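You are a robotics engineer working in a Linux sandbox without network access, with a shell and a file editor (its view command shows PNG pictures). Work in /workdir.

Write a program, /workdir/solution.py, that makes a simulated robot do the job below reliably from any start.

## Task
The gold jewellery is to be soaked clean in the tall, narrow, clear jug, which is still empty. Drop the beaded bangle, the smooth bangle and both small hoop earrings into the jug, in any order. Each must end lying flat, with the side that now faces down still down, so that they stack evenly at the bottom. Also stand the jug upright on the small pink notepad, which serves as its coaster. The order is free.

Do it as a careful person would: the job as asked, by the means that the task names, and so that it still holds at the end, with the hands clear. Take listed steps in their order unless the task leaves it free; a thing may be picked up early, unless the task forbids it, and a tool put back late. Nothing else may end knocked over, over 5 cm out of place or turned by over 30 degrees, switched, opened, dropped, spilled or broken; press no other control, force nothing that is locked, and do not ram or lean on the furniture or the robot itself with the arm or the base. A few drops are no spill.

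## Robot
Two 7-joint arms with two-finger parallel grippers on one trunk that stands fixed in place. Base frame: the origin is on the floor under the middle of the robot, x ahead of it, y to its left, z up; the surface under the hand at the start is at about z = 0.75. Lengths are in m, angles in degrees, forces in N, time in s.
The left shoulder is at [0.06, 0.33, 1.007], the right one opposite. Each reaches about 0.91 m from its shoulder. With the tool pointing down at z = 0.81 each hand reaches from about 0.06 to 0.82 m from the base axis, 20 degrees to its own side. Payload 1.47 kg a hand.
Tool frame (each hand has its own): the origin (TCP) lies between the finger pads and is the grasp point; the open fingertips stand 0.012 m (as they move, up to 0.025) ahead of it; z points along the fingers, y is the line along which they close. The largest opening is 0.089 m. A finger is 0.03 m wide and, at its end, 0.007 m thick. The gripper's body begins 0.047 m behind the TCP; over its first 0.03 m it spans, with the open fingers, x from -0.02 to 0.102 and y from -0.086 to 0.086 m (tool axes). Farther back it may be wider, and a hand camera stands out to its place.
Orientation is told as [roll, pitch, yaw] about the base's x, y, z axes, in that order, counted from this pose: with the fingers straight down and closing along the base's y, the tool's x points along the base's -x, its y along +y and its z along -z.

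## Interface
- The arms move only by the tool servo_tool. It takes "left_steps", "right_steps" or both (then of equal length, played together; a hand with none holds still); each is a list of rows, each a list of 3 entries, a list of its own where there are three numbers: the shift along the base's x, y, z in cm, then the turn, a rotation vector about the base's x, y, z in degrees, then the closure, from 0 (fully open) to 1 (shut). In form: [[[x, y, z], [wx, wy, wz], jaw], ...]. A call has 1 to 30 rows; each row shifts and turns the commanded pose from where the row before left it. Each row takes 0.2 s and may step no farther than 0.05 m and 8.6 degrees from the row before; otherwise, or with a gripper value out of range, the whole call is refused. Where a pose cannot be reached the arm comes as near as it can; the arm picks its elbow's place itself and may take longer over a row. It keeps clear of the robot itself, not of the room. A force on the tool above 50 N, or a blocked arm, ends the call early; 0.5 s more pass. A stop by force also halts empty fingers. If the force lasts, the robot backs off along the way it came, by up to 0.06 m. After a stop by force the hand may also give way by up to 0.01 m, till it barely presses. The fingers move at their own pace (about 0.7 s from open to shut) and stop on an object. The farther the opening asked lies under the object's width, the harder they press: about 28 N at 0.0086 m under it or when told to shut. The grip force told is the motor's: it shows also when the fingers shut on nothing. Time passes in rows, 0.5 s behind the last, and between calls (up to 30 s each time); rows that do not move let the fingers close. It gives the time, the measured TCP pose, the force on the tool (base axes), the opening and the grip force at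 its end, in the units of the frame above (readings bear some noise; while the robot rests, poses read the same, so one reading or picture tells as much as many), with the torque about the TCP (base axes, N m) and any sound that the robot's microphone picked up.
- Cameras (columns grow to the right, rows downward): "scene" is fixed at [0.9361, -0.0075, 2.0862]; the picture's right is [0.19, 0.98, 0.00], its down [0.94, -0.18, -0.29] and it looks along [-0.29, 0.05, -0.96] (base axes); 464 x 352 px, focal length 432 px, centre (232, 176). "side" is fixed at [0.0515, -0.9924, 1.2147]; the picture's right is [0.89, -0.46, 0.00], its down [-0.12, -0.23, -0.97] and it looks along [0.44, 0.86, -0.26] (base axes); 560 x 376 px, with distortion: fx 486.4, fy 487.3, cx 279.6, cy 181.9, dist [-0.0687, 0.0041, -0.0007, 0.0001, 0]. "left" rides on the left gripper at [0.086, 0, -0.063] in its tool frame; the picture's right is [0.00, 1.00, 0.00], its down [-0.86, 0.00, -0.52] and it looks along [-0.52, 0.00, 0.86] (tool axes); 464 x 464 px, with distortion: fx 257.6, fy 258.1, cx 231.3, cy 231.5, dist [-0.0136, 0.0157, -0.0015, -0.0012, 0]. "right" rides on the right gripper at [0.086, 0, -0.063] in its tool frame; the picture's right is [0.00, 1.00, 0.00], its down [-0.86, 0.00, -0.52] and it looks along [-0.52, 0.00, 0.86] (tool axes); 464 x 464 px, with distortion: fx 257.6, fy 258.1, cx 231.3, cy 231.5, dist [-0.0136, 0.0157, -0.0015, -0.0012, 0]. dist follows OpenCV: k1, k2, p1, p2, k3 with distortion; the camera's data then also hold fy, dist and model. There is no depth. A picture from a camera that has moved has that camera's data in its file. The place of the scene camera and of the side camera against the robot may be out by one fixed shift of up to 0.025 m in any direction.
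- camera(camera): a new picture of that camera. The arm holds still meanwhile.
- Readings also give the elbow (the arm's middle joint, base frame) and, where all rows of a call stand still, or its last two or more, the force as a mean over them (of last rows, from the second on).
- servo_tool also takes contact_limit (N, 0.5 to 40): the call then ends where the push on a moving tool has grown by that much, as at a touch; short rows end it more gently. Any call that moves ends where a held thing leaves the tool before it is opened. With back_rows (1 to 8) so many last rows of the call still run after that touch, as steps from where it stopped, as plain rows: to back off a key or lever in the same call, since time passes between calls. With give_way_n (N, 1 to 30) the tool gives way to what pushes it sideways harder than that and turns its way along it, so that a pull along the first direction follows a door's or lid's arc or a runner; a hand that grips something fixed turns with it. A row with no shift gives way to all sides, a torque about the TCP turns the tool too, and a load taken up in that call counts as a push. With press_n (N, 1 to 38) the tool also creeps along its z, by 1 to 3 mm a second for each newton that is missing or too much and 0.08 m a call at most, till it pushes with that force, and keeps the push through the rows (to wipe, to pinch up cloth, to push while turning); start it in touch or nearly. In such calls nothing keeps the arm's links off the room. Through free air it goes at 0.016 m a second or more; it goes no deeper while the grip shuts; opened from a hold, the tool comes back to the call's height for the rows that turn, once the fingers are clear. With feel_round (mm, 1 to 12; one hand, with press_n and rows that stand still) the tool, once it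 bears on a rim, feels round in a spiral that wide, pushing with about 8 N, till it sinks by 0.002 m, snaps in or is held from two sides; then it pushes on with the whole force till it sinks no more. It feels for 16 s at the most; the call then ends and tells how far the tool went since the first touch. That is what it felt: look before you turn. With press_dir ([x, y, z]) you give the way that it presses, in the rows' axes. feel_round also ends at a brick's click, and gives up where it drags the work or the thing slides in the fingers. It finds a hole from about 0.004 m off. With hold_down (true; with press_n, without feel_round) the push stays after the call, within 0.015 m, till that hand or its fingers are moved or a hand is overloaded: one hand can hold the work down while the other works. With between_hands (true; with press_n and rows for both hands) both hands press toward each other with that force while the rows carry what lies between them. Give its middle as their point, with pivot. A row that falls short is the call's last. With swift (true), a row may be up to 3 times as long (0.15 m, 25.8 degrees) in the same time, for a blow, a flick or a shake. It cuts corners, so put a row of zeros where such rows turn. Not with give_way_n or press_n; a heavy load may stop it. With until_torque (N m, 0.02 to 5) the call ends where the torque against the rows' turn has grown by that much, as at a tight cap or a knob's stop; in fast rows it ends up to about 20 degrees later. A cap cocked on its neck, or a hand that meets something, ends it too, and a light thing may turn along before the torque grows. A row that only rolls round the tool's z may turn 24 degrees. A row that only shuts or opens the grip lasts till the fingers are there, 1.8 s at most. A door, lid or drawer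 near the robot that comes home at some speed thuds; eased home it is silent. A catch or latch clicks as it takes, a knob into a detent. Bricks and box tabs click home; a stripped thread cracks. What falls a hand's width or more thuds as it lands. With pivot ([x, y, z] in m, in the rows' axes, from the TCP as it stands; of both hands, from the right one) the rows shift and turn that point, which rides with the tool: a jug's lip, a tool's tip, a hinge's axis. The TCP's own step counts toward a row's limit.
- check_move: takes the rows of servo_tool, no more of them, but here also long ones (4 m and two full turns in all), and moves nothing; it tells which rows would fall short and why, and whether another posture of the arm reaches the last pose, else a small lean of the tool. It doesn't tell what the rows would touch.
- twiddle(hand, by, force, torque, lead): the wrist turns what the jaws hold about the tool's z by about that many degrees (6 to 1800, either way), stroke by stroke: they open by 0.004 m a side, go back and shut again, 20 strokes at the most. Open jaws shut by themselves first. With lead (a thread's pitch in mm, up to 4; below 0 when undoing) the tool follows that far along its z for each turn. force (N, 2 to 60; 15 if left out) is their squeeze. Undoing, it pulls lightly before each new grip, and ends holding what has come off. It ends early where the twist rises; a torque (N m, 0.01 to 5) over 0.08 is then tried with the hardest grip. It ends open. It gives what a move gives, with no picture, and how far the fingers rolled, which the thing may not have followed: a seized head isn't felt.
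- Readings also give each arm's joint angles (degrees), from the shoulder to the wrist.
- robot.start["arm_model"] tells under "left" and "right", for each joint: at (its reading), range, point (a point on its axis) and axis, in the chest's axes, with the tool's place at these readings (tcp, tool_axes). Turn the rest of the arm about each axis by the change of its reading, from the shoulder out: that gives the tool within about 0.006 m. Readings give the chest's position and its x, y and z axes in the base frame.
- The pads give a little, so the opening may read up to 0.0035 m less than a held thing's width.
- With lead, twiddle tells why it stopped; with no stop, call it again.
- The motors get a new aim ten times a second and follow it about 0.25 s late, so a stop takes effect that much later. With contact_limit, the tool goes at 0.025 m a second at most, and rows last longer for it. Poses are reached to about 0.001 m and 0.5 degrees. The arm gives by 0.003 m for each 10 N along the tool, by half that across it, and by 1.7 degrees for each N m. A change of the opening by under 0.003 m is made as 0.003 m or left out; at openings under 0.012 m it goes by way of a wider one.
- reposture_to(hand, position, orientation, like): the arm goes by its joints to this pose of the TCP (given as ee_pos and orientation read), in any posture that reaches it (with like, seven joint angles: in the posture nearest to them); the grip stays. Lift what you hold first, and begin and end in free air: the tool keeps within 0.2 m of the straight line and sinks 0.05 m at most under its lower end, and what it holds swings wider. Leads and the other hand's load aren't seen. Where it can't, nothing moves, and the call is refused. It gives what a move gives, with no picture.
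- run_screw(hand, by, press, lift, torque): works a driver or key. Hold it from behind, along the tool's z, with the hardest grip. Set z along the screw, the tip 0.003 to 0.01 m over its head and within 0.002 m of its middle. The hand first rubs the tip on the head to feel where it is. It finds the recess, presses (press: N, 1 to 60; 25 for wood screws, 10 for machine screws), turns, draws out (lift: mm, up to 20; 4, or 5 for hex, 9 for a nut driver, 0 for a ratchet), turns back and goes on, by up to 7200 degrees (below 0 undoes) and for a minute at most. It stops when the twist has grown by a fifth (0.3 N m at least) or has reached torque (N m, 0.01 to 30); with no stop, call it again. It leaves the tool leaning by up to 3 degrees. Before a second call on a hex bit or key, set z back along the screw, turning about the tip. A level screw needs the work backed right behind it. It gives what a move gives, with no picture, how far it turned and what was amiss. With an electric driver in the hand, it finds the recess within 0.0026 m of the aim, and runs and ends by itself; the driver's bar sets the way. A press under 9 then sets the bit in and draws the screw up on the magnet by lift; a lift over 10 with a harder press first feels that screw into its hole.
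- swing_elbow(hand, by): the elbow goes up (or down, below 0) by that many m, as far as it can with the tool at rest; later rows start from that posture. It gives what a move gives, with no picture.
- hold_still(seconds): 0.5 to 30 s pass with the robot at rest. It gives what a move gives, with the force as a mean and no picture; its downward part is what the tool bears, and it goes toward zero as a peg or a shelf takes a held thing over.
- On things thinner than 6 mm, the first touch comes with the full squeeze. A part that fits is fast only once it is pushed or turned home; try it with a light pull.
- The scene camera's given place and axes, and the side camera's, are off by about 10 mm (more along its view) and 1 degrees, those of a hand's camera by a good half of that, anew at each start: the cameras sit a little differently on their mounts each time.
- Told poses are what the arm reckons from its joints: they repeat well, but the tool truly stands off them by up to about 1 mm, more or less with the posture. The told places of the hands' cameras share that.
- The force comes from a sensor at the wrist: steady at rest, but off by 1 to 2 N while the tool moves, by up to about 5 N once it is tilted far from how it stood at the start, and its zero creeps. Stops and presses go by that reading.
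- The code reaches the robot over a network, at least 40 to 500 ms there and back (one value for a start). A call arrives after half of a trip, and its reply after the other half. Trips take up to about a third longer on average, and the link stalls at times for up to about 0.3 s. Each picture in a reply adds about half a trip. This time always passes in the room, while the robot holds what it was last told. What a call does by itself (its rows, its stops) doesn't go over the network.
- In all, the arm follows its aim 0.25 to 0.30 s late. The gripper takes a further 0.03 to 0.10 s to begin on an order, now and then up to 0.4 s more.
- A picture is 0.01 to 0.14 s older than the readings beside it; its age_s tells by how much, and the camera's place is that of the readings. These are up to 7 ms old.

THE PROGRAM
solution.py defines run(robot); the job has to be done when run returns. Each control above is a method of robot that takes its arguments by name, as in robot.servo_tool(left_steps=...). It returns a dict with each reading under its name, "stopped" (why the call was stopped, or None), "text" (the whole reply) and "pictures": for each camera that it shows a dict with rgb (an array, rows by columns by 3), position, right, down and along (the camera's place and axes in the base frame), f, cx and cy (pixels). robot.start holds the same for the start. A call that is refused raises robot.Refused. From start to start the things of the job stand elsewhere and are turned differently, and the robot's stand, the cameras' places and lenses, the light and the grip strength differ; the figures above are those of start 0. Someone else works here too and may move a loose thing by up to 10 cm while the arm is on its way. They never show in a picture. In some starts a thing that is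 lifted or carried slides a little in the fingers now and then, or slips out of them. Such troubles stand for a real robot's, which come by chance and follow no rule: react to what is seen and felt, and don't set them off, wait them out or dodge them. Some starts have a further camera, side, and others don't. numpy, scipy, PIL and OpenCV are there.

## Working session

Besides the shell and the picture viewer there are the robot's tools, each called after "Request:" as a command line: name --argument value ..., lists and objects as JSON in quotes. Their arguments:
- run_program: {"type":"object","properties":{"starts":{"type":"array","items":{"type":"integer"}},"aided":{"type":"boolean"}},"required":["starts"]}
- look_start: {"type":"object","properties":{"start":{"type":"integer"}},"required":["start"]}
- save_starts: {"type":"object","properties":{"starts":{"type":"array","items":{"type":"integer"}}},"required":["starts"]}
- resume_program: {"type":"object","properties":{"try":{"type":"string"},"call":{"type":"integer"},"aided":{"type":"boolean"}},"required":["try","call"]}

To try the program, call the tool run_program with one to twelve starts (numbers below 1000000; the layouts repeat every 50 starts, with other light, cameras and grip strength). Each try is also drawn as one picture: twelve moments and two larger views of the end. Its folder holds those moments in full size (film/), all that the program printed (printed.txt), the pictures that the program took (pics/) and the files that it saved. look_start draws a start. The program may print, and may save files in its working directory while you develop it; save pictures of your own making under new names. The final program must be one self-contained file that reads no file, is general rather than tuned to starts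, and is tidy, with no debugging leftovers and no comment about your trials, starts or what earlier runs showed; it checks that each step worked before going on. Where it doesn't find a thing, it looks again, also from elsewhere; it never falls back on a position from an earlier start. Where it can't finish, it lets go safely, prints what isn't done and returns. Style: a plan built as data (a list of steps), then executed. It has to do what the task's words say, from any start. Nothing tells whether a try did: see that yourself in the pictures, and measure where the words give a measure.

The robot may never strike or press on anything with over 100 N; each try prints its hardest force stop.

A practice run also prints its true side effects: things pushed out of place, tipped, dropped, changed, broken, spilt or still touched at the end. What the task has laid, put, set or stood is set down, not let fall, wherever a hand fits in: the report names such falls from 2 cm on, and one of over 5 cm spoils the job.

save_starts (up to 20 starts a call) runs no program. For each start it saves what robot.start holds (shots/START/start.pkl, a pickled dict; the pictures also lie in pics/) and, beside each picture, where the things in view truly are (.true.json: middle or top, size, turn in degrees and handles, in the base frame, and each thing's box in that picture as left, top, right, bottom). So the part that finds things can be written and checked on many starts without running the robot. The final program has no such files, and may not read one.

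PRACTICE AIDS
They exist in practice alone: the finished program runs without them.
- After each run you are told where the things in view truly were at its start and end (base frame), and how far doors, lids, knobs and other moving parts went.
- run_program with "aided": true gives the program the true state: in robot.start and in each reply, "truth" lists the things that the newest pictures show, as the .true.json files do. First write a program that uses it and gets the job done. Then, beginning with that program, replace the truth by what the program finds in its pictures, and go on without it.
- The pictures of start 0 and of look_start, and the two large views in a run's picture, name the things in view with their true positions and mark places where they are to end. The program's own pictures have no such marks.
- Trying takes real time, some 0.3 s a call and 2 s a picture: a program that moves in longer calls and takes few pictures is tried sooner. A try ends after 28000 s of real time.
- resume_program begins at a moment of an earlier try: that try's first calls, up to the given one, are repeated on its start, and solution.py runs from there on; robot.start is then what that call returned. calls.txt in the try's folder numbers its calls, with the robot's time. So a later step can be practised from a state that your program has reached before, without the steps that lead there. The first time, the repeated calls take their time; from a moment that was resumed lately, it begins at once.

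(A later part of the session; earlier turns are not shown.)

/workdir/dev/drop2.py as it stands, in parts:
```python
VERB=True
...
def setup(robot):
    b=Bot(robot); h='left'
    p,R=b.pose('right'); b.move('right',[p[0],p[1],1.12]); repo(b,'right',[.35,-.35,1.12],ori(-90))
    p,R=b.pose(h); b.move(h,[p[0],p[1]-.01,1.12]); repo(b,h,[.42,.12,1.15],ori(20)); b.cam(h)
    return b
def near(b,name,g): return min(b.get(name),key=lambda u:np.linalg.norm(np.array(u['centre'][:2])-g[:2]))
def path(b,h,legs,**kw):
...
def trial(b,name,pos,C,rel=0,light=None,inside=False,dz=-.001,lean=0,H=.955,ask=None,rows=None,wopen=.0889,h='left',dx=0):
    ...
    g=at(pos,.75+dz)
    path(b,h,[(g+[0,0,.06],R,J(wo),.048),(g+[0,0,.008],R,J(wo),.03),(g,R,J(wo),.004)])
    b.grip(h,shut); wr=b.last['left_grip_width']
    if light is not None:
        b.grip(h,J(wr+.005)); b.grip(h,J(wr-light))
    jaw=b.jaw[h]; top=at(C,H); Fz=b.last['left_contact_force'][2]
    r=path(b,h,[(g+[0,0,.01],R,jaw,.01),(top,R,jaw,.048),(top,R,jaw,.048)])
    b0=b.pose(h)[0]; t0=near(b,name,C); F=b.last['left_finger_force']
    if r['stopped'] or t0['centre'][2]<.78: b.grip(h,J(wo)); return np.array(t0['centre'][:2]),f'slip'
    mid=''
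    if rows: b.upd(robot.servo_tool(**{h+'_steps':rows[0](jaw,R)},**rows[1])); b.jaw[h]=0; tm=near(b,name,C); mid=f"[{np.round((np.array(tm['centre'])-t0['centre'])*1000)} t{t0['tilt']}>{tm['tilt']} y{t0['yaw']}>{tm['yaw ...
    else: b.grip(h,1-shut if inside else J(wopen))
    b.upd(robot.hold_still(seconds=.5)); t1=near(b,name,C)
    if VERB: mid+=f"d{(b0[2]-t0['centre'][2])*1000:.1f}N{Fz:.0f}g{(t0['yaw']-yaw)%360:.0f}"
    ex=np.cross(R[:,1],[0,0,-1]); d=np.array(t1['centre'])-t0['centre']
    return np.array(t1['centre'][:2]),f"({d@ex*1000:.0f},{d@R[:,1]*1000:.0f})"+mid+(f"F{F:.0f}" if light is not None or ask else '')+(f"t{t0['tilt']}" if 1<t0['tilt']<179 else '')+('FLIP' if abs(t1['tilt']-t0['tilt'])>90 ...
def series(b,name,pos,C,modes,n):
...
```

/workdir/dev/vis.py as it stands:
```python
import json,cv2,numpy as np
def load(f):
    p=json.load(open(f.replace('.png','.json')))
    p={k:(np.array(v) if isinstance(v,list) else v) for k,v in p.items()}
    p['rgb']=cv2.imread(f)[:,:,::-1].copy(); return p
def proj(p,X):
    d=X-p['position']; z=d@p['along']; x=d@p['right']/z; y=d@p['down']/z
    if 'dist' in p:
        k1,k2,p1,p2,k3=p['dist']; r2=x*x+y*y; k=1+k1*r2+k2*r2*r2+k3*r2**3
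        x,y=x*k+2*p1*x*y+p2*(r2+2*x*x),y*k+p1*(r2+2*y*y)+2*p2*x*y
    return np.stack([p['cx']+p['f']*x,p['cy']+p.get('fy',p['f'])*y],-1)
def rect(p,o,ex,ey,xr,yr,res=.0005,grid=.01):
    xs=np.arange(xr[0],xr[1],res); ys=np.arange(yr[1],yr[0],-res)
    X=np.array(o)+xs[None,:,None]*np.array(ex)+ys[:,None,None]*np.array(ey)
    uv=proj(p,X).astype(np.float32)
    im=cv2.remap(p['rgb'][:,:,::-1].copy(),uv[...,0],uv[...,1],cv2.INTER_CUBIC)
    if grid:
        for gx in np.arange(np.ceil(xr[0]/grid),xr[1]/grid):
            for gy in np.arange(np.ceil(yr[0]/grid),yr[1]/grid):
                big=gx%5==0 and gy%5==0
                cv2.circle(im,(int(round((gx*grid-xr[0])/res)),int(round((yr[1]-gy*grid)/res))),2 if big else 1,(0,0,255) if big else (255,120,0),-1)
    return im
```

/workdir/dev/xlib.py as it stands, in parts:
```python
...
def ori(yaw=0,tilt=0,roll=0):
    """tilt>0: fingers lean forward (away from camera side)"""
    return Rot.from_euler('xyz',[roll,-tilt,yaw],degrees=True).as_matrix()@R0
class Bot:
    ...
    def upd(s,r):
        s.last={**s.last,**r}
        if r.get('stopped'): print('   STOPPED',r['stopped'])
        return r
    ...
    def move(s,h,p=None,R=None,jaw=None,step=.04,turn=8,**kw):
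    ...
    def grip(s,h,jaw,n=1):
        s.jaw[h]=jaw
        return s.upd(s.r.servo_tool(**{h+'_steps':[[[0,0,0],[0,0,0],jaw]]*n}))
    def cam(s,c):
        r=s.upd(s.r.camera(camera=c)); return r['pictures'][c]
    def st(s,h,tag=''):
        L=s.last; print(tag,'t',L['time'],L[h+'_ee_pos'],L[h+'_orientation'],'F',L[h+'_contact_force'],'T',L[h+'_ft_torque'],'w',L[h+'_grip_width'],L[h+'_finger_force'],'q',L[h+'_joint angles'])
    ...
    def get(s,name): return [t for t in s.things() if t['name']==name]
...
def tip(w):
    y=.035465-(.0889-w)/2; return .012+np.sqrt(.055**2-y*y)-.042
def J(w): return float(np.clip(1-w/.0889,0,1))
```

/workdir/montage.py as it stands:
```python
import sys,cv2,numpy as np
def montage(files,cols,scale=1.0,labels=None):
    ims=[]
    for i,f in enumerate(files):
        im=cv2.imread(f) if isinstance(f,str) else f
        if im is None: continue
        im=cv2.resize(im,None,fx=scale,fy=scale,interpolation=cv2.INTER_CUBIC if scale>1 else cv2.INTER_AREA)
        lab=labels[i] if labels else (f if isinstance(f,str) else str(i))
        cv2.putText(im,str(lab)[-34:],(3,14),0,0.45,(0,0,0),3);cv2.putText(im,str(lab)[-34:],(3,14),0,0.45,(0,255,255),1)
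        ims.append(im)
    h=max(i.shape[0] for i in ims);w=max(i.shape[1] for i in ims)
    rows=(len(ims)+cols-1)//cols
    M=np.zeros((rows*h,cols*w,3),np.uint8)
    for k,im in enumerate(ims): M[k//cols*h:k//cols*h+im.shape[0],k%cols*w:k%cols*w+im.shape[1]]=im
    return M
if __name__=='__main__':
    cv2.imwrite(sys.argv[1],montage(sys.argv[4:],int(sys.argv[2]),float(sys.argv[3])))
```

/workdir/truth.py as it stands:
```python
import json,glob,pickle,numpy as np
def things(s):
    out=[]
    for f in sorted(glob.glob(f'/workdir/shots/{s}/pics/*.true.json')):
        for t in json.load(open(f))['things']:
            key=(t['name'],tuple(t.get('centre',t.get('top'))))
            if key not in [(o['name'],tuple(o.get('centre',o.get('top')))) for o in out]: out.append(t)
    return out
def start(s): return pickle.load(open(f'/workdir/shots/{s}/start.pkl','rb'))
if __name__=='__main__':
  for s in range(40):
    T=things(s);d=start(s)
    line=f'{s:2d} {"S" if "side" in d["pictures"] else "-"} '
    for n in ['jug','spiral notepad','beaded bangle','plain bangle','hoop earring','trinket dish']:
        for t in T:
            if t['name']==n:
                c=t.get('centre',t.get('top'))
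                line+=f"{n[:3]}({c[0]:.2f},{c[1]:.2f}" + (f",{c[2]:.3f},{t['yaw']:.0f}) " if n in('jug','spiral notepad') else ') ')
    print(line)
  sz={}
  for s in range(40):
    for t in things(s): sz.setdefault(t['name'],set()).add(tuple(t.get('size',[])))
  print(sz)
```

Request:
run_program --starts '[32]' --aided true

```text
start 32: the program ran to its end; ended at 60 s after 53 calls; force stops 0; side effects: none; picture: runs/017_start32/film.png
truly, at the start (base frame, m): beaded bangle middle [0.589, 0.258, 0.755], turned -10.0 degrees; jug top [0.481, -0.186, 0.758], turned 49.0 degrees; plain bangle middle [0.395, 0.099, 0.753], turned 177.0 degrees; hoop earring middle [0.488, 0.299, 0.752], turned -79.0 degrees; hoop earring middle [0.388, 0.014, 0.752], turned -148.0 degrees; water jug middle [0.497, -0.168, 0.855], turned 49.0 degrees; spiral notepad middle [0.816, -0.035, 0.754], turned -152.0 degrees; notebook cover middle [0.49, -0.473, 0.757], turned to 0.0 degrees (shut 178.0, open 0.0); trinket dish middle [0.643, 0.365, 0.759], turned 0.0 degrees; scented candle middle [0.768, 0.247, 0.806], turned -40.0 degrees
truly, at the end (base frame, m): beaded bangle middle [0.589, 0.258, 0.755], turned -10.0 degrees; jug top [0.481, -0.186, 0.758], turned 49.0 degrees; plain bangle middle [0.395, 0.099, 0.753], turned 177.0 degrees; hoop earring middle [0.488, 0.299, 0.752], turned -79.0 degrees; hoop earring middle [0.388, 0.014, 0.752], turned -148.0 degrees; water jug middle [0.497, -0.168, 0.855], turned 49.0 degrees; spiral notepad middle [0.816, -0.035, 0.754], turned -152.0 degrees; trinket dish middle [0.643, 0.365, 0.759], turned 0.0 degrees; scented candle middle [0.768, 0.247, 0.806], turned -40.0 degrees; scented candle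 middle [0.812, 0.342, 0.806], turned 0.0 degrees; round tray middle [0.825, 0.288, 0.757], turned 0.0 degrees; scented candle middle [0.865, 0.268, 0.8], turned -75.0 degrees; notebook cover middle [0.49, -0.473, 0.757], turned to 0.0 degrees (shut 178.0, open 0.0); orchid vase middle [0.947, 0.248, 0.997], turned 0.0 degrees; ribbon marker middle [0.355, -0.546, 0.733]; green pen middle [0.513, -0.564, 0.763], turned -1.0 degrees
truly, parts that move: notebook cover turns from 178 (shut) to 0 (open) degrees: 0 at the start, 0 to 0 on the way, 0 at the end
repo right [ -4. -35.  -0. 123.   0.  92. -94.] -> [ -4. -35.   0. 123.   0.  92. -94.] err 0.0 dt 2.6
repo left [  30.  -10.   -0.   97.   -0.   92. -130.] -> [  30.  -10.    0.   98.    0.   92. -130.] err 0.0 dt 1.6
```

```bash
cd /workdir && ls runs/017_start32/pics | head -40
```

```text
000_left.json
000_left.png
000_right.json
000_right.png
000_scene.json
000_scene.png
000_side.json
000_side.png
006_left.json
006_left.png
008_left.json
008_left.png
011_left.json
011_left.png
015_left.json
015_left.png
018_left.json
018_left.png
022_left.json
022_left.png
025_left.json
025_left.png
029_left.json
029_left.png
032_left.json
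032_left.png
036_left.json
036_left.png
039_left.json
039_left.png
043_left.json
043_left.png
046_left.json
046_left.png
050_left.json
050_left.png
053_left.json
053_left.png
057_left.json
057_left.png
```

```bash
cd /workdir && python3 - <<'EOF'
import sys,glob; sys.path.insert(0,'dev')
from vis import *; from montage import montage
fs=sorted(glob.glob('runs/017_start32/pics/0*_left.png'))[2:]
P=[(.388,.014),(.488,.299),(.395,.099),(.589,.258)]
ims=[]
for i,f in enumerate(fs):
    if i%4==0: continue
    p=load(f); u,v=proj(p,np.array([*P[i//4],.753])).astype(int); r=55 if i<8 else 110
    im=p['rgb'][v-r:v+r,u-r:u+r,::-1]; ims.append(cv2.resize(im,(400,400),interpolation=cv2.INTER_CUBIC))
cv2.imwrite('pics/close.png',montage(ims,3,1,[str(i) for i in range(len(ims))]))
EOF
```

```text
(no output)
```

View /workdir/pics/close.png

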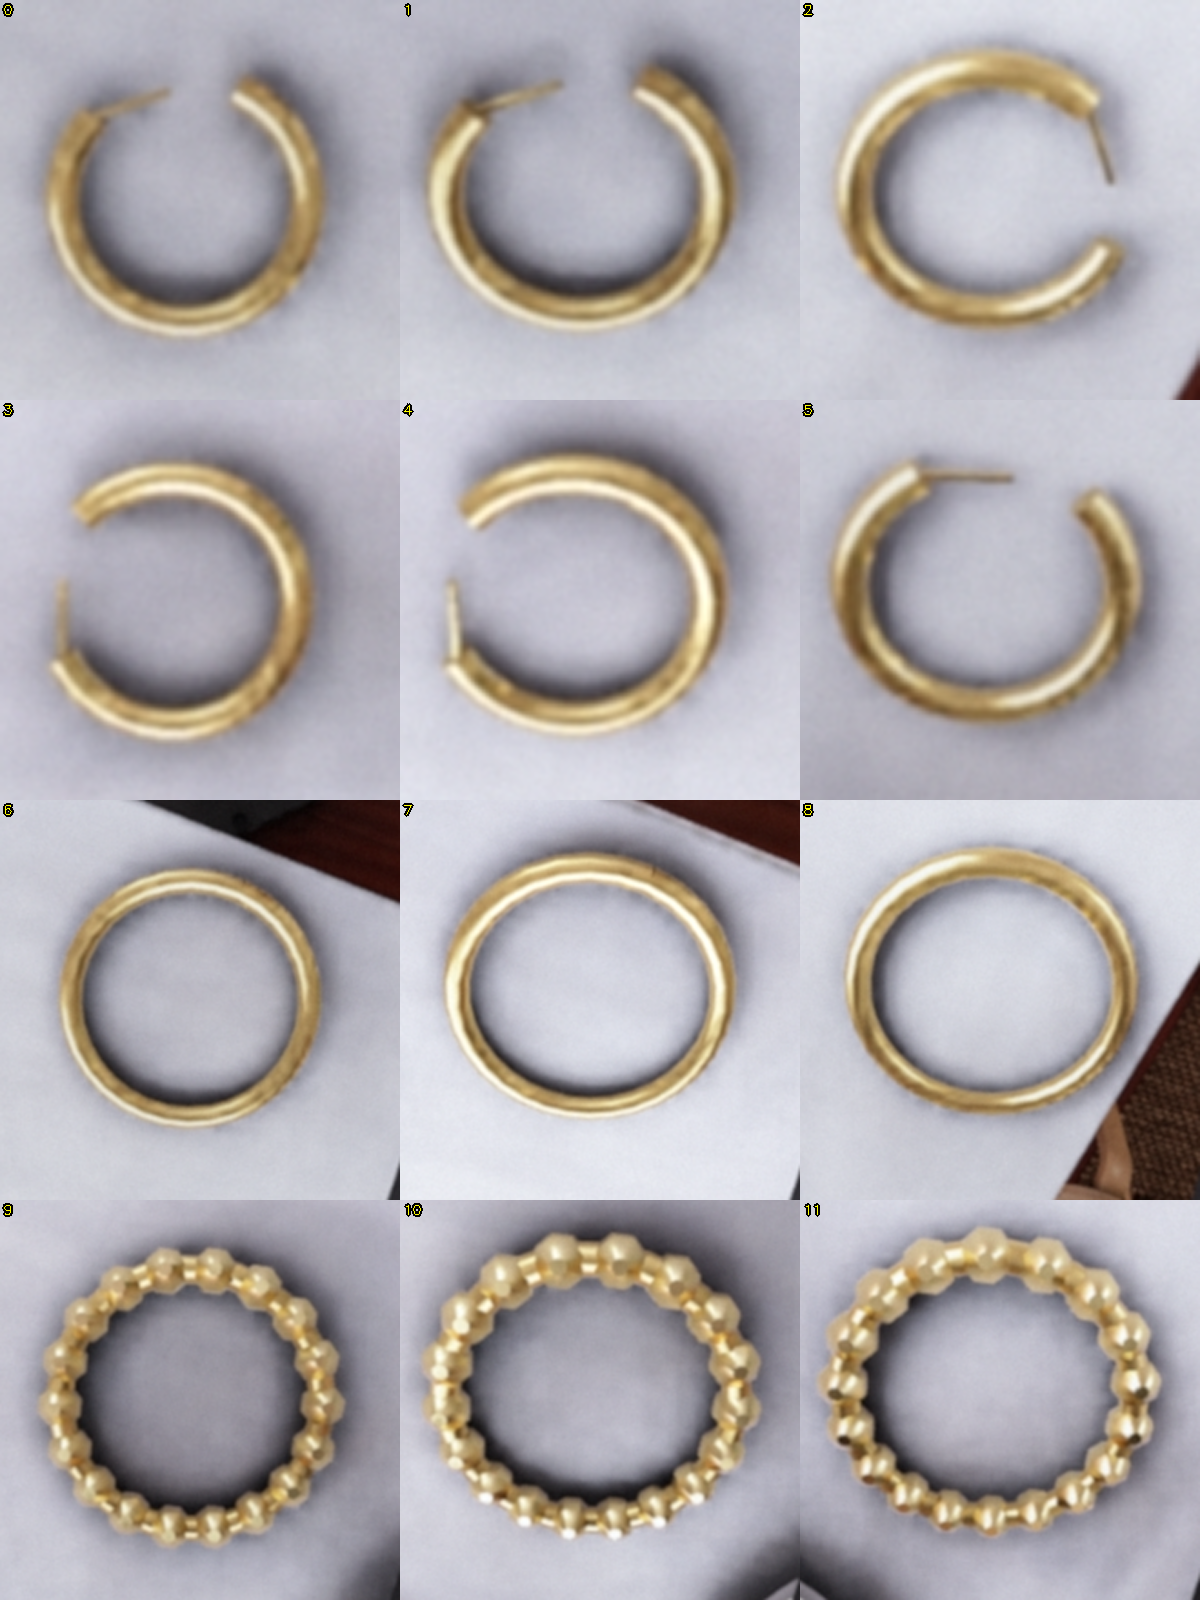

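```bash
cd /workdir && python3 montage.py pics/m.png 3 1.0 shots/32/pics/000_scene.png shots/30/pics/000_scene.png shots/0/pics/000_scene.png shots/32/pics/000_side.png shots/30/pics/000_side.png shots/0/pics/000_side.png; python3 truth.py | cut -c1-170
```

```text
 0 S jug(0.65,-0.12,0.758,5) spi(0.91,-0.13,0.754,98) bea(0.64,0.21) pla(0.42,0.28) hoo(0.51,0.31) hoo(0.42,0.14) tri(0.64,0.36) 
 1 S jug(0.37,0.09,0.758,-45) spi(0.78,0.11,0.754,30) bea(0.47,0.33) pla(0.29,0.37) hoo(0.40,0.22) hoo(0.24,0.15) tri(0.49,0.41) 
 2 S jug(0.38,-0.10,0.758,-10) spi(0.79,0.01,0.754,-144) bea(0.52,0.13) pla(0.47,0.32) hoo(0.59,0.27) hoo(0.43,0.22) tri(0.59,0.36) 
 3 S jug(0.60,-0.18,0.758,-61) spi(0.89,-0.15,0.754,12) bea(0.64,0.19) pla(0.46,0.28) hoo(0.64,0.28) hoo(0.65,0.08) tri(0.69,0.36) 
 4 S spi(0.90,-0.12,0.754,-101) bea(0.60,0.22) pla(0.48,0.20) hoo(0.68,0.25) hoo(0.37,0.23) tri(0.64,0.36) 
 5 S jug(0.63,0.04,0.758,37) spi(0.64,-0.15,0.754,139) bea(0.54,0.22) pla(0.42,0.27) hoo(0.63,0.25) hoo(0.40,0.10) tri(0.59,0.36) 
 6 S jug(0.42,0.00,0.758,-96) spi(0.60,0.06,0.754,96) bea(0.57,0.28) pla(0.42,0.32) hoo(0.56,0.19) hoo(0.33,0.14) tri(0.59,0.36) 
 7 S jug(0.26,-0.01,0.758,80) spi(0.78,-0.04,0.754,-154) bea(0.42,0.23) pla(0.27,0.34) hoo(0.47,0.12) hoo(0.39,0.13) tri(0.49,0.41) 
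 8 S jug(0.68,-0.12,0.758,-5) spi(0.89,-0.14,0.754,-98) bea(0.63,0.19) pla(0.52,0.32) hoo(0.54,0.20) hoo(0.46,0.06) tri(0.69,0.36) 
 9 S jug(0.49,0.05,0.758,-51) spi(0.81,-0.03,0.754,-55) bea(0.62,0.33) pla(0.50,0.31) hoo(0.68,0.30) hoo(0.53,0.22) 
10 S jug(0.55,0.05,0.758,0) spi(0.61,-0.12,0.754,-141) bea(0.62,0.28) pla(0.46,0.29) hoo(0.59,0.16) hoo(0.48,0.16) tri(0.64,0.36) 
11 S jug(0.61,-0.17,0.758,177) spi(0.87,0.09,0.754,-20) bea(0.56,0.20) pla(0.56,0.08) hoo(0.65,0.20) hoo(0.39,-0.03) tri(0.64,0.36) 
12 S jug(0.68,-0.07,0.758,151) spi(0.88,-0.05,0.754,8) bea(0.56,0.15) pla(0.46,0.30) hoo(0.46,0.17) hoo(0.37,0.33) tri(0.64,0.36) 
13 S jug(0.63,0.00,0.758,-86) spi(0.85,0.02,0.754,6) bea(0.58,0.30) pla(0.42,0.30) hoo(0.59,0.21) hoo(0.45,0.18) tri(0.64,0.41) 
14 S jug(0.55,-0.03,0.758,-1) spi(0.82,0.02,0.754,145) bea(0.54,0.17) pla(0.41,0.28) hoo(0.66,0.09) hoo(0.35,-0.01) tri(0.59,0.36) 
15 S jug(0.65,-0.07,0.758,-74) spi(0.86,0.05,0.754,34) bea(0.67,0.22) pla(0.47,0.33) hoo(0.59,0.38) hoo(0.47,0.15) tri(0.69,0.41) 
16 S spi(0.75,-0.17,0.754,-41) bea(0.56,0.18) pla(0.41,0.32) hoo(0.69,0.12) hoo(0.45,0.22) tri(0.59,0.36) 
17 S jug(0.45,0.08,0.758,-137) spi(0.83,0.12,0.754,176) bea(0.62,0.33) pla(0.54,0.22) hoo(0.63,0.24) hoo(0.53,0.33) tri(0.64,0.41) 
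18 S jug(0.70,-0.17,0.758,-93) spi(0.84,-0.01,0.754,-166) bea(0.67,0.28) pla(0.45,0.19) hoo(0.73,0.25) hoo(0.57,0.15) tri(0.69,0.36) 
19 S jug(0.57,-0.08,0.758,151) spi(0.79,-0.03,0.754,-120) bea(0.59,0.18) pla(0.41,0.15) hoo(0.50,0.17) hoo(0.41,0.01) tri(0.64,0.36) 
20 S jug(0.55,-0.05,0.758,79) spi(0.79,-0.02,0.754,-150) bea(0.64,0.24) pla(0.44,0.27) hoo(0.58,0.15) hoo(0.66,0.15) tri(0.69,0.36) 
21 S jug(0.56,-0.03,0.758,34) spi(0.80,-0.02,0.754,41) bea(0.50,0.20) pla(0.36,0.30) hoo(0.61,0.23) hoo(0.34,0.10) tri(0.59,0.36) 
22 S jug(0.60,0.05,0.758,-140) spi(0.83,-0.20,0.754,-179) bea(0.62,0.24) pla(0.40,0.28) hoo(0.76,0.02) hoo(0.51,0.30) tri(0.64,0.36) 
23 S jug(0.59,-0.09,0.758,-158) spi(0.86,-0.17,0.754,96) bea(0.62,0.28) pla(0.43,0.09) hoo(0.51,0.16) hoo(0.53,0.22) tri(0.64,0.36) 
24 S jug(0.60,-0.06,0.758,-70) spi(0.84,-0.13,0.754,137) bea(0.55,0.37) pla(0.49,0.22) hoo(0.69,0.20) hoo(0.58,0.21) 
25 S spi(0.89,-0.01,0.754,56) bea(0.60,0.15) pla(0.42,0.28) hoo(0.52,0.33) hoo(0.45,-0.01) tri(0.64,0.36) 
26 S jug(0.36,-0.13,0.758,-3) spi(0.76,0.11,0.754,-164) bea(0.47,0.33) pla(0.33,0.35) hoo(0.47,0.14) hoo(0.42,0.21) tri(0.49,0.41) 
27 S jug(0.54,-0.14,0.758,-15) spi(0.79,0.01,0.754,179) bea(0.60,0.11) pla(0.42,0.29) hoo(0.56,0.22) hoo(0.38,0.04) tri(0.64,0.36) 
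28 S jug(0.55,-0.12,0.758,-121) spi(0.84,0.07,0.754,-64) bea(0.51,0.26) pla(0.58,0.10) hoo(0.69,0.19) hoo(0.48,0.06) tri(0.69,0.36) 
29 S jug(0.56,-0.00,0.758,38) spi(0.80,-0.03,0.754,126) bea(0.67,0.33) pla(0.47,0.29) hoo(0.58,0.27) hoo(0.59,0.16) tri(0.69,0.41) 
30 S jug(0.54,-0.15,0.758,12) spi(0.74,0.02,0.754,115) bea(0.54,0.19) pla(0.35,0.16) hoo(0.62,0.22) hoo(0.36,0.04) tri(0.59,0.36) 
31 S spi(0.62,-0.05,0.754,-138) bea(0.59,0.30) pla(0.47,0.37) hoo(0.86,0.14) hoo(0.49,0.27) tri(0.64,0.41) 
32 S jug(0.48,-0.19,0.758,49) spi(0.82,-0.04,0.754,-152) bea(0.59,0.26) pla(0.40,0.10) hoo(0.49,0.30) hoo(0.39,0.01) tri(0.64,0.36) 
33 S jug(0.61,-0.02,0.758,117) spi(0.79,0.05,0.754,-22) bea(0.55,0.19) pla(0.43,0.32) hoo(0.65,0.26) hoo(0.41,0.19) tri(0.64,0.36) 
34 S jug(0.39,-0.15,0.758,-7) spi(0.76,0.14,0.754,178) bea(0.41,0.25) pla(0.25,0.36) hoo(0.61,0.15) hoo(0.38,0.38) tri(0.49,0.41) 
35 S jug(0.46,-0.10,0.758,128) spi(0.83,0.08,0.754,69) bea(0.46,0.12) pla(0.45,0.30) hoo(0.57,0.24) hoo(0.46,0.21) tri(0.59,0.41) 
36 S jug(0.53,-0.12,0.758,13) spi(0.76,-0.18,0.754,-135) bea(0.65,0.24) pla(0.45,0.31) hoo(0.73,0.25) hoo(0.43,0.18) tri(0.69,0.36) 
37 S jug(0.43,-0.12,0.758,-124) spi(0.66,-0.13,0.754,-116) bea(0.59,0.20) pla(0.50,0.33) hoo(0.68,0.25) hoo(0.41,0.34) tri(0.64,0.36) 
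38 S jug(0.59,-0.02,0.758,-94) spi(0.78,-0.13,0.754,-159) bea(0.57,0.17) pla(0.45,0.27) hoo(0.68,0.25) hoo(0.44,0.03) tri(0.64,0.36) 
39 S jug(0.53,-0.13,0.758,41) spi(0.87,-0.15,0.754,103) bea(0.62,0.28) pla(0.55,0.15) hoo(0.66,0.12) hoo(0.40,-0.06) 
{'beaded bangle': {(0.083, 0.083, 0.014)}, 'jug': {(0.079, 0.079)}, 'plain bangle': {(0.072, 0.072, 0.008)}, 'hoop earring': {(0.035, 0.038, 0.006)}, 'water jug': {(0.175
```

View /workdir/pics/m.png

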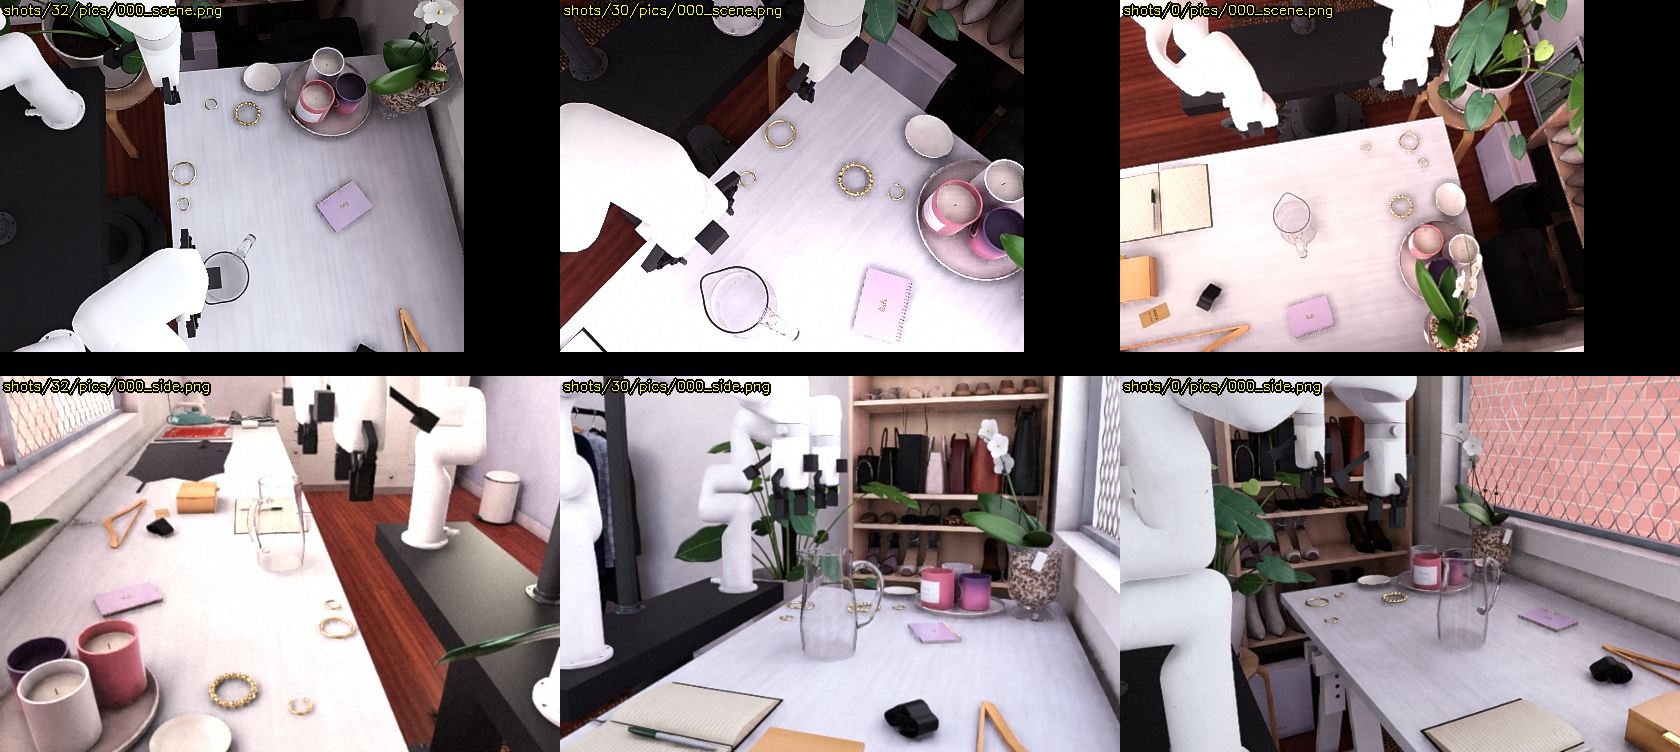

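```bash
cd /workdir && cat > dev/e10.py <<'EOF'
def run(robot):
    b=setup(robot); h='left'; name='hoop earring'
    for pos,light in [(np.array([.388,.014]),None),(np.array([.488,.299]),.0007)]:
        b.move(h,[*(pos-[.0,.03]),1.0],ori(20),jaw=0); b.cam(h)
        t=near(b,name,pos); yaw=(t['yaw']-10)%180+10; R=ori(yaw); g=np.array([*t['centre'][:2],.75-.005+tip(.035)])
        path(b,h,[(g+[0,0,.06],R,J(.05),.048),(g+[0,0,.008],R,J(.05),.03),(g,R,J(.05),.004)])
        b.grip(h,1); wr=b.last['left_grip_width']
        if light: b.grip(h,J(wr+.005)); b.grip(h,J(wr-light))
        jaw=b.jaw[h]; R=ori(20)
        path(b,h,[(g+[0,0,.01],ori(yaw),jaw,.01),(g+[0,0,.3],ori(yaw),jaw,.048),(np.array([.42,.06,1.2]),R,jaw,.048),(np.array([.29,.06,1.22]),R,jaw,.048)])
        b.cam(h); t0=near(b,name,np.array([.29,.06])); print(t0); b.st(h)
        b.upd(robot.servo_tool(left_steps=[[[0,0,7],Z,jaw],[[0,0,7],Z,0]],swift=True)); b.jaw[h]=0
        print(b.get(name)); b.st(h)
        b.move(h,[.42,.06,1.2],R)
EOF
cat dev/xlib.py dev/drop2.py dev/e10.py > solution.py
```

```text
(no output)
```

Request:
run_program --starts '[32]' --aided true

```text
start 32: the program ran to its end; ended at 37 s after 23 calls; force stops 0; side effects: hoop on the floor; hoop on the floor; picture: runs/018_start32/film.png
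truly, at the start (base frame, m): beaded bangle middle [0.589, 0.258, 0.755], turned -10.0 degrees; jug top [0.481, -0.186, 0.758], turned 49.0 degrees; plain bangle middle [0.395, 0.099, 0.753], turned 177.0 degrees; hoop earring middle [0.488, 0.299, 0.752], turned -79.0 degrees; hoop earring middle [0.388, 0.014, 0.752], turned -148.0 degrees; water jug middle [0.497, -0.168, 0.855], turned 49.0 degrees; spiral notepad middle [0.816, -0.035, 0.754], turned -152.0 degrees; notebook cover middle [0.49, -0.473, 0.757], turned to 0.0 degrees (shut 178.0, open 0.0); trinket dish middle [0.643, 0.365, 0.759], turned 0.0 degrees; scented candle middle [0.768, 0.247, 0.806], turned -40.0 degrees
truly, at the end (base frame, m): beaded bangle middle [0.589, 0.258, 0.755], turned -10.0 degrees; jug top [0.481, -0.186, 0.758], turned 49.0 degrees; plain bangle middle [0.395, 0.099, 0.753], turned 177.0 degrees; hoop earring middle [-0.008, 0.412, 0.002], turned -168.0 degrees; hoop earring middle [0.288, -0.058, 0.002], turned -55.0 degrees; water jug middle [0.497, -0.168, 0.855], turned 49.0 degrees; spiral notepad middle [0.816, -0.035, 0.754], turned -152.0 degrees; notebook cover middle [0.49, -0.473, 0.757], turned to 0.0 degrees (shut 178.0, open 0.0); ribbon marker middle [0.355, -0.546, 0.733]; green pen middle [0.513, -0.564, 0.763], turned -1.0 degrees
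truly, parts that move: notebook cover turns from 178 (shut) to 0 (open) degrees: 0 at the start, 0 to 0 on the way, 0 at the end
repo right [ -4. -35.  -0. 123.   0.  92. -94.] -> [ -4. -35.  -0. 123.  -0.  92. -94.] err 0.0 dt 2.6
repo left [  30.  -10.   -0.   97.   -0.   92. -130.] -> [  30.  -10.    0.   97.    0.   92. -130.] err 0.0 dt 1.5
   STOPPED stopped in row 8 (left hand): the held thing left the tool; the commanded pose is now the measured one
{'name': 'hoop earring', 'centre': [0.332, 0.015, 0.731], 'size': [0.035, 0.038, 0.006], 'yaw': 45.0, 'tilt': 89, 'foot_top_z': [0.705, 0.757]}
 t 14.2 [0.3872, 0.0145, 1.0429] [-0.1, -0.1, 32.0] F [0.2, 0.1, 0.0] T [0.0, 0.04, 0.0] w 0.0 21.9 q [32.8, -5.0, 10.7, 110.0, 0.9, 74.8, -104.7]
[{'name': 'hoop earring', 'centre': [0.488, 0.299, 0.752], 'size': [0.035, 0.038, 0.006], 'yaw': -79.0, 'tilt': 0, 'foot_top_z': [0.749, 0.755]}, {'name': 'hoop earring', 'centre': [0.288, -0.058, 0.002], 'size': [0.035, 0.038, 0.006], 'yaw': -55.0, 'tilt': 0, 'foot_top_z': [-0.001, 0.005]}]
 t 15.9 [0.3871, 0.015, 1.1834] [-0.4, -0.1, 32.2] F [0.2, 0.1, -0.3] T [-0.02, 0.02, 0.0] w 0.0889 0.1 q [32.6, -0.5, 11.2, 81.6, 0.1, 98.5, -104.0]
{'name': 'hoop earring', 'centre': [0.29, 0.06, 1.193], 'size': [0.035, 0.038, 0.006], 'yaw': -159.0, 'tilt': 0, 'foot_top_z': [1.189, 1.196]}
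 t 32.6 [0.2897, 0.0597, 1.2148] [0.3, 0.1, 20.2] F [0.3, 0.1, -0.4] T [-0.02, 0.05, 0.01] w 0.0351 3.0 q [33.2, -17.0, 12.3, 92.2, 3.6, 104.7, -114.0]
[{'name': 'hoop earring', 'centre': [-0.008, 0.412, 0.002], 'size': [0.035, 0.038, 0.006], 'yaw': -168.0, 'tilt': 0, 'foot_top_z': [-0.001, 0.005]}, {'name': 'hoop earring', 'centre': [0.288, -0.058, 0.002], 'size': [0.035, 0.038, 0.006], 'yaw': -55.0, 'tilt': 0, 'foot_top_z': [-0.001, 0.005]}]
 t 35.0 [0.2888, 0.0599, 1.3452] [0.2, 0.2, 20.3] F [-0.6, 0.0, 0.1] T [0.0, -0.09, 0.0] w 0.0889 0.1 q [41.9, 16.8, 18.8, 20.8, -8.6, 143.2, -106.6]
```

```bash
cd /workdir && cat > dev/mj1.py <<'EOF'
import mujoco,numpy as np
from scipy.spatial.transform import Rotation as Rot
print(mujoco.__version__)
def model(dt,solref,cone,N,mu=.6,solimp='.9 .95 .001',floor='box',condim=3):
    a=np.radians(np.linspace(37,323,N+1)); P=np.c_[np.cos(a),np.sin(a),0*a]*.0168
    g=''.join(f'<geom type="capsule" size=".0023" fromto="{" ".join(map(str,np.r_[P[i],P[i+1]]))}" mass="{.004/N}"/>' for i in range(N))
    fl='<geom type="box" size=".4 .8 .015" pos="0.1 .2 -.015"/>' if floor=='box' else '<geom type="cylinder" size=".3 .004" pos="0 0 -.004"/>'
    return mujoco.MjModel.from_xml_string(f'<mujoco><option timestep="{dt}" cone="{cone}" impratio="{10 if cone=="elliptic" else 1}" integrator="implicitfast"/><default><geom solref="{solref}" solimp="{solimp}" friction="{mu} .005 .0001" condim="{condim}"/></default><worldbody>{fl}<body pos="0 0 .1"><freejoint/>{g}</body></worldbody></mujoco>')
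def drop(m,h,w=0,tilt=0,rng=np.random):
    d=mujoco.MjData(m); d.qpos[2]=h+.0023+rng.uniform(-.002,.002); q=Rot.from_euler('xyz',[rng.normal()*.3,tilt+rng.normal()*.3,0],degrees=True).as_quat(); d.qpos[3:]=q[[3,0,1,2]]; d.qvel[4]=w
    mujoco.mj_step(m,d,int(1.5/m.opt.timestep)); z=Rot.from_quat(d.qpos[[4,5,6,3]]).as_matrix()[2,2]
    return f"({d.qpos[0]*1000:.0f},{d.qpos[1]*1000:.0f})"+('F' if z<0 else '')
if __name__=='__main__':
  for dt,sr in [(.002,'.004 1'),(.002,'.01 1'),(.001,'.004 1'),(.004,'.008 1')]:
    for cone in ['elliptic','pyramidal']:
        m=model(dt,sr,cone,6)
        print(dt,sr,cone)
        for w in [0,-5,-15,-25,15]:
            print('  w',w,' | '.join(' '.join(drop(m,h,w) for k in range(3)) for h in [.07,.165,.49]))
EOF
python3 dev/mj1.py
```

```text
3.10.0
0.002 .004 1 elliptic
  w 0 (0,0) (0,0) (-0,0) | (0,0) (-0,0) (-0,-0) | (-0,0) (0,-0) (-1,-0)
  w -5 (6,0) (9,0) (8,-0) | (29,0) (38,0) (29,0) | (19,-0) (19,-1) (20,-1)
  w -15 (-25,0)F (-26,1)F (-26,-1)F | (-13,-0)F (-12,-0)F (-13,0)F | (73,2) (29,1)F (74,2)
  w -25 (-10,0)F (-11,-0)F (-11,-0)F | (23,-1)F (17,-0)F (19,0)F | (63,-0)F (61,-0)F (101,-3)
  w 15 (13,0)F (13,0)F (13,1)F | (-8,0)F (-10,-0)F (-9,-0)F | (12,-2) (57,15)F (15,3)
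0.002 .004 1 pyramidal
  w 0 (0,-0) (-0,0) (0,0) | (-0,0) (-0,-0) (-1,-1) | (5,0)F (1,-2) (-0,-0)
  w -5 (10,-0) (9,0) (9,0) | (28,0) (43,-0) (19,-0) | (23,-2) (23,2) (27,-1)
  w -15 (-27,0)F (-25,0)F (-25,0)F | (-12,0)F (-12,0)F (-12,-0)F | (29,2)F (29,0)F (72,3)
  w -25 (-9,0)F (-10,-0)F (-10,0)F | (25,-1)F (26,-0)F (32,-0)F | (60,-0)F (58,-3)F (69,-0)F
  w 15 (12,0)F (13,-0)F (12,-0)F | (-9,-0)F (-7,0)F (-9,-0)F | (10,-0) (14,1) (10,0)
0.002 .01 1 elliptic
  w 0 (0,0) (0,-0) (-0,-0) | (-0,0) (0,0) (-0,-0) | (0,0) (0,-0) (-0,-0)
  w -5 (4,0) (4,0) (4,-0) | (8,-0) (8,0) (9,0) | (21,-1) (20,1) (21,1)
  w -15 (-24,-0)F (-25,-1)F (-24,0)F | (-8,0)F (-9,0)F (-8,-0)F | (28,-0)F (29,-0)F (28,0)F
  w -25 (-9,0)F (-9,0)F (-8,-0)F | (18,-0)F (15,-0)F (15,0)F | (40,-0) (38,-0) (40,0)
  w 15 (12,0)F (12,0)F (11,-0)F | (-9,-0)F (-9,0)F (-9,0)F | (12,-0) (18,1) (11,-1)
0.002 .01 1 pyramidal
  w 0 (-0,-0) (-0,-0) (0,-0) | (0,0) (0,0) (0,-0) | (0,0) (-0,-0) (-0,0)
  w -5 (4,-0) (4,-0) (4,-0) | (8,0) (9,0) (10,-0) | (21,-1) (22,2) (-23,1)F
  w -15 (-24,-1)F (-25,0)F (-25,-0)F | (-8,0)F (-8,-0)F (-8,0)F | (26,0)F (28,0)F (29,0)F
  w -25 (-9,0)F (-8,0)F (-9,0)F | (17,-0)F (17,-0)F (14,-0)F | (40,1) (41,-1) (41,-1)
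  w 15 (12,-0)F (11,0)F (13,0)F | (-9,-0)F (-9,0)F (-9,-0)F | (17,-0) (12,-1) (14,1)
0.001 .004 1 elliptic
  w 0 (0,-0) (-0,-0) (-0,-0) | (-0,-0) (-0,-0) (0,0) | (-0,-0) (0,-0) (0,-0)
  w -5 (5,-0) (5,0) (5,0) | (18,0) (17,-0) (17,-0) | (19,4) (20,-3) (19,-2)
  w -15 (-27,-2)F (-25,1)F (-25,1)F | (-10,0)F (-10,0)F (-11,-0)F | (27,-0)F (20,-0)F (24,0)F
  w -25 (-10,0)F (-10,-0)F (-10,-0)F | (19,0)F (21,1)F (24,-1)F | (39,-1) (38,0) (39,-0)
  w 15 (13,0)F (12,0)F (13,0)F | (-8,0)F (-8,0)F (-8,-0)F | (14,-0) (14,-0) (14,0)
0.001 .004 1 pyramidal
  w 0 (-0,-0) (0,0) (-0,-0) | (0,-0) (-0,-0) (0,-0) | (-0,0) (-0,-0) (0,0)
  w -5 (5,0) (5,0) (5,-0) | (19,0) (17,-0) (18,0) | (19,-0) (-25,-2)F (20,-1)
  w -15 (-25,-0)F (-25,0)F (-25,-0)F | (-10,-0)F (-10,0)F (-10,0)F | (26,-1)F (23,-0)F (26,-0)F
  w -25 (-9,-0)F (-10,0)F (-9,-0)F | (20,0)F (24,-1)F (25,0)F | (45,0) (63,-2)F (41,0)
  w 15 (12,0)F (13,-0)F (13,-0)F | (-8,-0)F (-8,0)F (-8,0)F | (19,1) (19,1) (13,-0)
0.004 .008 1 elliptic
  w 0 (-0,0) (0,-0) (-0,-0) | (-0,-0) (-0,-0) (0,0) | (-0,-0) (0,-1) (-0,0)
  w -5 (6,-0) (7,-0) (7,-0) | (25,0) (35,-0) (33,-0) | (22,-1) (21,0) (22,-1)
  w -15 (-24,0)F (-25,1)F (-24,0)F | (-8,0)F (-9,-0)F (-9,-0)F | (70,-3) (73,0) (27,-0)F
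  w -25 (-7,-0)F (-7,0)F (-8,0)F | (36,-0)F (36,0)F (37,1)F | (78,-1)F (78,2)F (59,0)
  w 15 (11,-0)F (11,0)F (11,-0)F | (-12,0)F (-12,-0)F (-12,-0)F | (5,-0) (5,-1) (7,0)
0.004 .008 1 pyramidal
  w 0 (-0,0) (-0,0) (0,0) | (0,0) (1,-0) (-0,0) | (-0,-0) (0,-0) (-0,-1)
  w -5 (7,-0) (7,0) (7,0) | (29,-0) (31,0) (27,0) | (22,-0) (23,-3) (22,3)
  w -15 (-25,1)F (-25,-1)F (-24,0)F | (-8,0)F (-9,-0)F (-8,-0)F | (77,-1) (65,-2) (31,-0)F
  w -25 (-7,0)F (-8,-0)F (-7,-0)F | (36,-0)F (26,1)F (62,2) | (43,0) (78,0)F (78,-1)F
  w 15 (11,-0)F (11,-0)F (11,0)F | (-12,0)F (-12,-0)F (-12,0)F | (7,-1) (7,1) (7,-3)
```

```bash
cd /workdir && cat > dev/mj2.py <<'EOF'
from mj1 import *
for dt,sr in [(.002,'.004 .5'),(.002,'.01 .3'),(.002,'.01 .15'),(.001,'.004 .3'),(.002,'.006 .35')]:
    for cone in ['elliptic']:
        m=model(dt,sr,cone,6)
        print(dt,sr,cone)
        for w in [0,-2,-4,-7,4,8]:
            print('  w',w,' | '.join(' '.join(drop(m,h,w) for k in range(3)) for h in [.07,.165,.49]))
EOF
cd dev && python3 mj2.py
```

```text
3.10.0
0.002 .004 .5 elliptic
  w 0 (0,-0) (-1,-0) (1,-1) | (-0,-0) (-6,-117)F (97,21) | (-0,0) (-110,-153) (1,-1)
  w -2 (-6,-8)F (4,-0) (-55,3)F | (20,-1) (13,-1) (11,6) | (135,-1) (355,-354)F (84,-4)F
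  w -4 (8,0) (-19,-0)F (7,-0) | (200,110)F (281,17)F (274,30)F | (2497,-179) (524,46)F (258,41)
  w -7 (132,43) (22,1) (23,-1) | (36,2) (308,2)F (164,0) | (1798,45)F (-252,-31)F (-229,-61)F
  w 4 (-5,1) (1,-3) (-4,-0) | (-123,2)F (-16,-15)F (-154,-149)F | (-47,-1) (-761,-6) (-83,2)F
  w 8 (-106,-2) (-66,11)F (-63,-8)F | (-20,0) (-203,-246) (-47,35)F | (182,7)F (-161,7)F (79,11)
0.002 .01 .3 elliptic
  w 0 (-0,-0) (-0,-1) (-0,0) | (-1,1) (2,-2) (-0,-0) | (2,-2) (-0,-1) (-3,-2)
  w -2 (5,0) (5,0) (5,0) | (25,1) (20,0) (24,0) | (29,-2)F (33,-1)F (59,3)F
  w -4 (6,-0) (10,-0) (9,-0) | (49,3) (77,-5) (41,2) | (289,3) (186,-1) (281,2)F
  w -7 (28,0) (38,1) (23,-1) | (112,-2) (59,-0)F (121,-6) | (-187,-51) (-141,-8) (-147,-4)F
  w 4 (-4,0) (-4,-0) (-4,-0) | (-29,4) (-27,2) (-32,-3) | (-149,-0) (-268,0)F (-403,11)F
  w 8 (-30,0) (-61,2)F (-25,-0) | (-35,0) (-30,0) (-33,0) | (7,-1) (-42,0)F (-37,1)
0.002 .01 .15 elliptic
  w 0 (-2,-39) (-23,-102)F (-91,-92) | (12,5)F (-81,-7)F (42,144)F | (-136,-96) (-151,-223)F (-76,-14)
  w -2 (16,-1) (-24,-6)F (43,-7) | (105,-13)F (45,6) (441,59)F | (261,-30) (244,36) (127,-54)F
  w -4 (35,-25)F (26,8)F (-17,-50) | (104,1) (577,-168)F (13,-113) | (53,4)F (284,-33) (452,-24)F
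  w -7 (73,352) (124,21) (63,5) | (196,30)F (56,7)F (87,-46)F | (-539,9)F (-697,-344) (1770,20)
  w 4 (-11,8) (-4,-7)F (-30,22)F | (166,79) (-89,15)F (-33,-4)F | (-914,-15)F (-877,-6)F (-784,2)
  w 8 (-199,-27)F (-71,-2) (-127,-36)F | (-156,5) (-132,29) (-691,-134)F | (-161,-200) (-77,337)F (45,-199)
0.001 .004 .3 elliptic
  w 0 (0,0) (0,-0) (0,-0) | (0,0) (0,0) (16,5) | (9,12) (-0,2) (1,2)
  w -2 (4,0) (3,0) (4,0) | (-9,4)F (-5,5)F (10,0) | (128,6)F (194,-4) (193,-16)
  w -4 (12,0) (8,0) (15,1) | (42,-1) (43,-2) (41,-16)F | (177,64) (244,2)F (314,0)F
  w -7 (54,0)F (50,1)F (28,-2) | (109,-1) (79,33)F (58,-1)F | (-337,-17)F (-947,81) (-155,-17)F
  w 4 (-5,-5) (-6,-0) (-8,0) | (-78,9)F (-34,8) (-30,-1) | (-150,0)F (-155,1) (-185,10)F
  w 8 (-57,28)F (-40,-29)F (-34,0) | (-20,-19) (-33,1) (-32,-3) | (-33,-2)F (-91,-9) (16,1)
0.002 .006 .35 elliptic
  w 0 (-0,0) (0,-0) (-1,0) | (0,0) (-28,-53) (-0,-0) | (-78,-98) (91,-83) (-0,-0)
  w -2 (11,-6) (3,-0) (5,0) | (5,0) (3,0) (-21,-0)F | (32,-1)F (32,2)F (40,0)F
  w -4 (8,0) (6,0) (20,-0) | (76,-1) (45,-5)F (70,-1) | (134,-1)F (104,1) (174,0)
  w -7 (31,-1) (36,1) (27,-1) | (57,-2)F (57,-0)F (56,0)F | (-213,-104)F (-106,0)F (-203,6)
  w 4 (-3,0) (-3,-0) (-4,-1) | (-69,-0) (-60,-1)F (-34,1) | (-221,0) (-223,7) (-204,-18)
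  w 8 (-66,-8)F (-24,-1) (-65,0)F | (-30,-1) (-31,-0) (-26,-0) | (9,-0) (-3,1) (-4,0)
```

```bash
cd /workdir && cat > dev/e11.py <<'EOF'
def run(robot):
    b=setup(robot); h='left'; C=np.array([.49,.06]); R=ori(20); name='hoop earring'
    pos=np.array([.38,.04]); b.move(h,[*(pos-[.0,.03]),1.0],R); b.cam(h); pos=np.array(near(b,name,pos)['centre'][:2])
    for hh in [.01,.02,.03,.04,.05,.06,.07,.085,.1,.12,.14]:
        out=[]
        for m in [dict(rel=90),dict(rel=90),dict(rel=45),dict(rel=45,light=.0007)]:
            pos,s=trial(b,name,pos,C,H=.75+hh,dz=-.003,**m); out.append(s)
            if pos is None: break
        print(hh,' '.join(out))
        if pos is None: break
EOF
python3 - <<'EOF'
s=open('/workdir/dev/drop2.py').read()
s=s.replace("t0['centre'][2]<.78","t0['centre'][2]<.756")
s=s.replace("""if VERB: mid+=f"d{(b0[2]-t0['centre'][2])*1000:.1f}N{Fz:.0f}g{(t0['yaw']-yaw)%360:.0f}\"""","""if VERB: mid+=f"y{(t1['yaw']-t0['yaw']+90)%360-90:.0f}\"""")
s=s.replace("""ex=np.cross(R[:,1],[0,0,-1]); d=np.array(t1['centre'])-t0['centre']""","""a=np.radians(t0['yaw']); ex=np.array([np.cos(a),np.sin(a),0]); ey=np.cross([0,0,1],ex); d=np.array(t1['centre'])-t0['centre']""").replace("{d@R[:,1]*1000:.0f}","{d@ey*1000:.0f}")
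open('/workdir/dev/drop2.py','w').write(s)
EOF
grep -n "VERB\|ey" dev/drop2.py | cut -c1-150; cat dev/xlib.py dev/drop2.py dev/e11.py > solution.py
```

```text
1:VERB=True
9:def near(b,name,g): return min(b.get(name),key=lambda u:np.linalg.norm(np.array(u['centre'][:2])-g[:2]))
48:    if VERB: mid+=f"y{(t1['yaw']-t0['yaw']+90)%360-90:.0f}"
49:    a=np.radians(t0['yaw']); ex=np.array([np.cos(a),np.sin(a),0]); ey=np.cross([0,0,1],ex); d=np.array(t1['centre'])-t0['centre']
50:    return np.array(t1['centre'][:2]),f"({d@ex*1000:.0f},{d@ey*1000:.0f})"+mid+(f"F{F:.0f}" if light is not None or ask else '')+(f"t{t0['tilt']}" 
```

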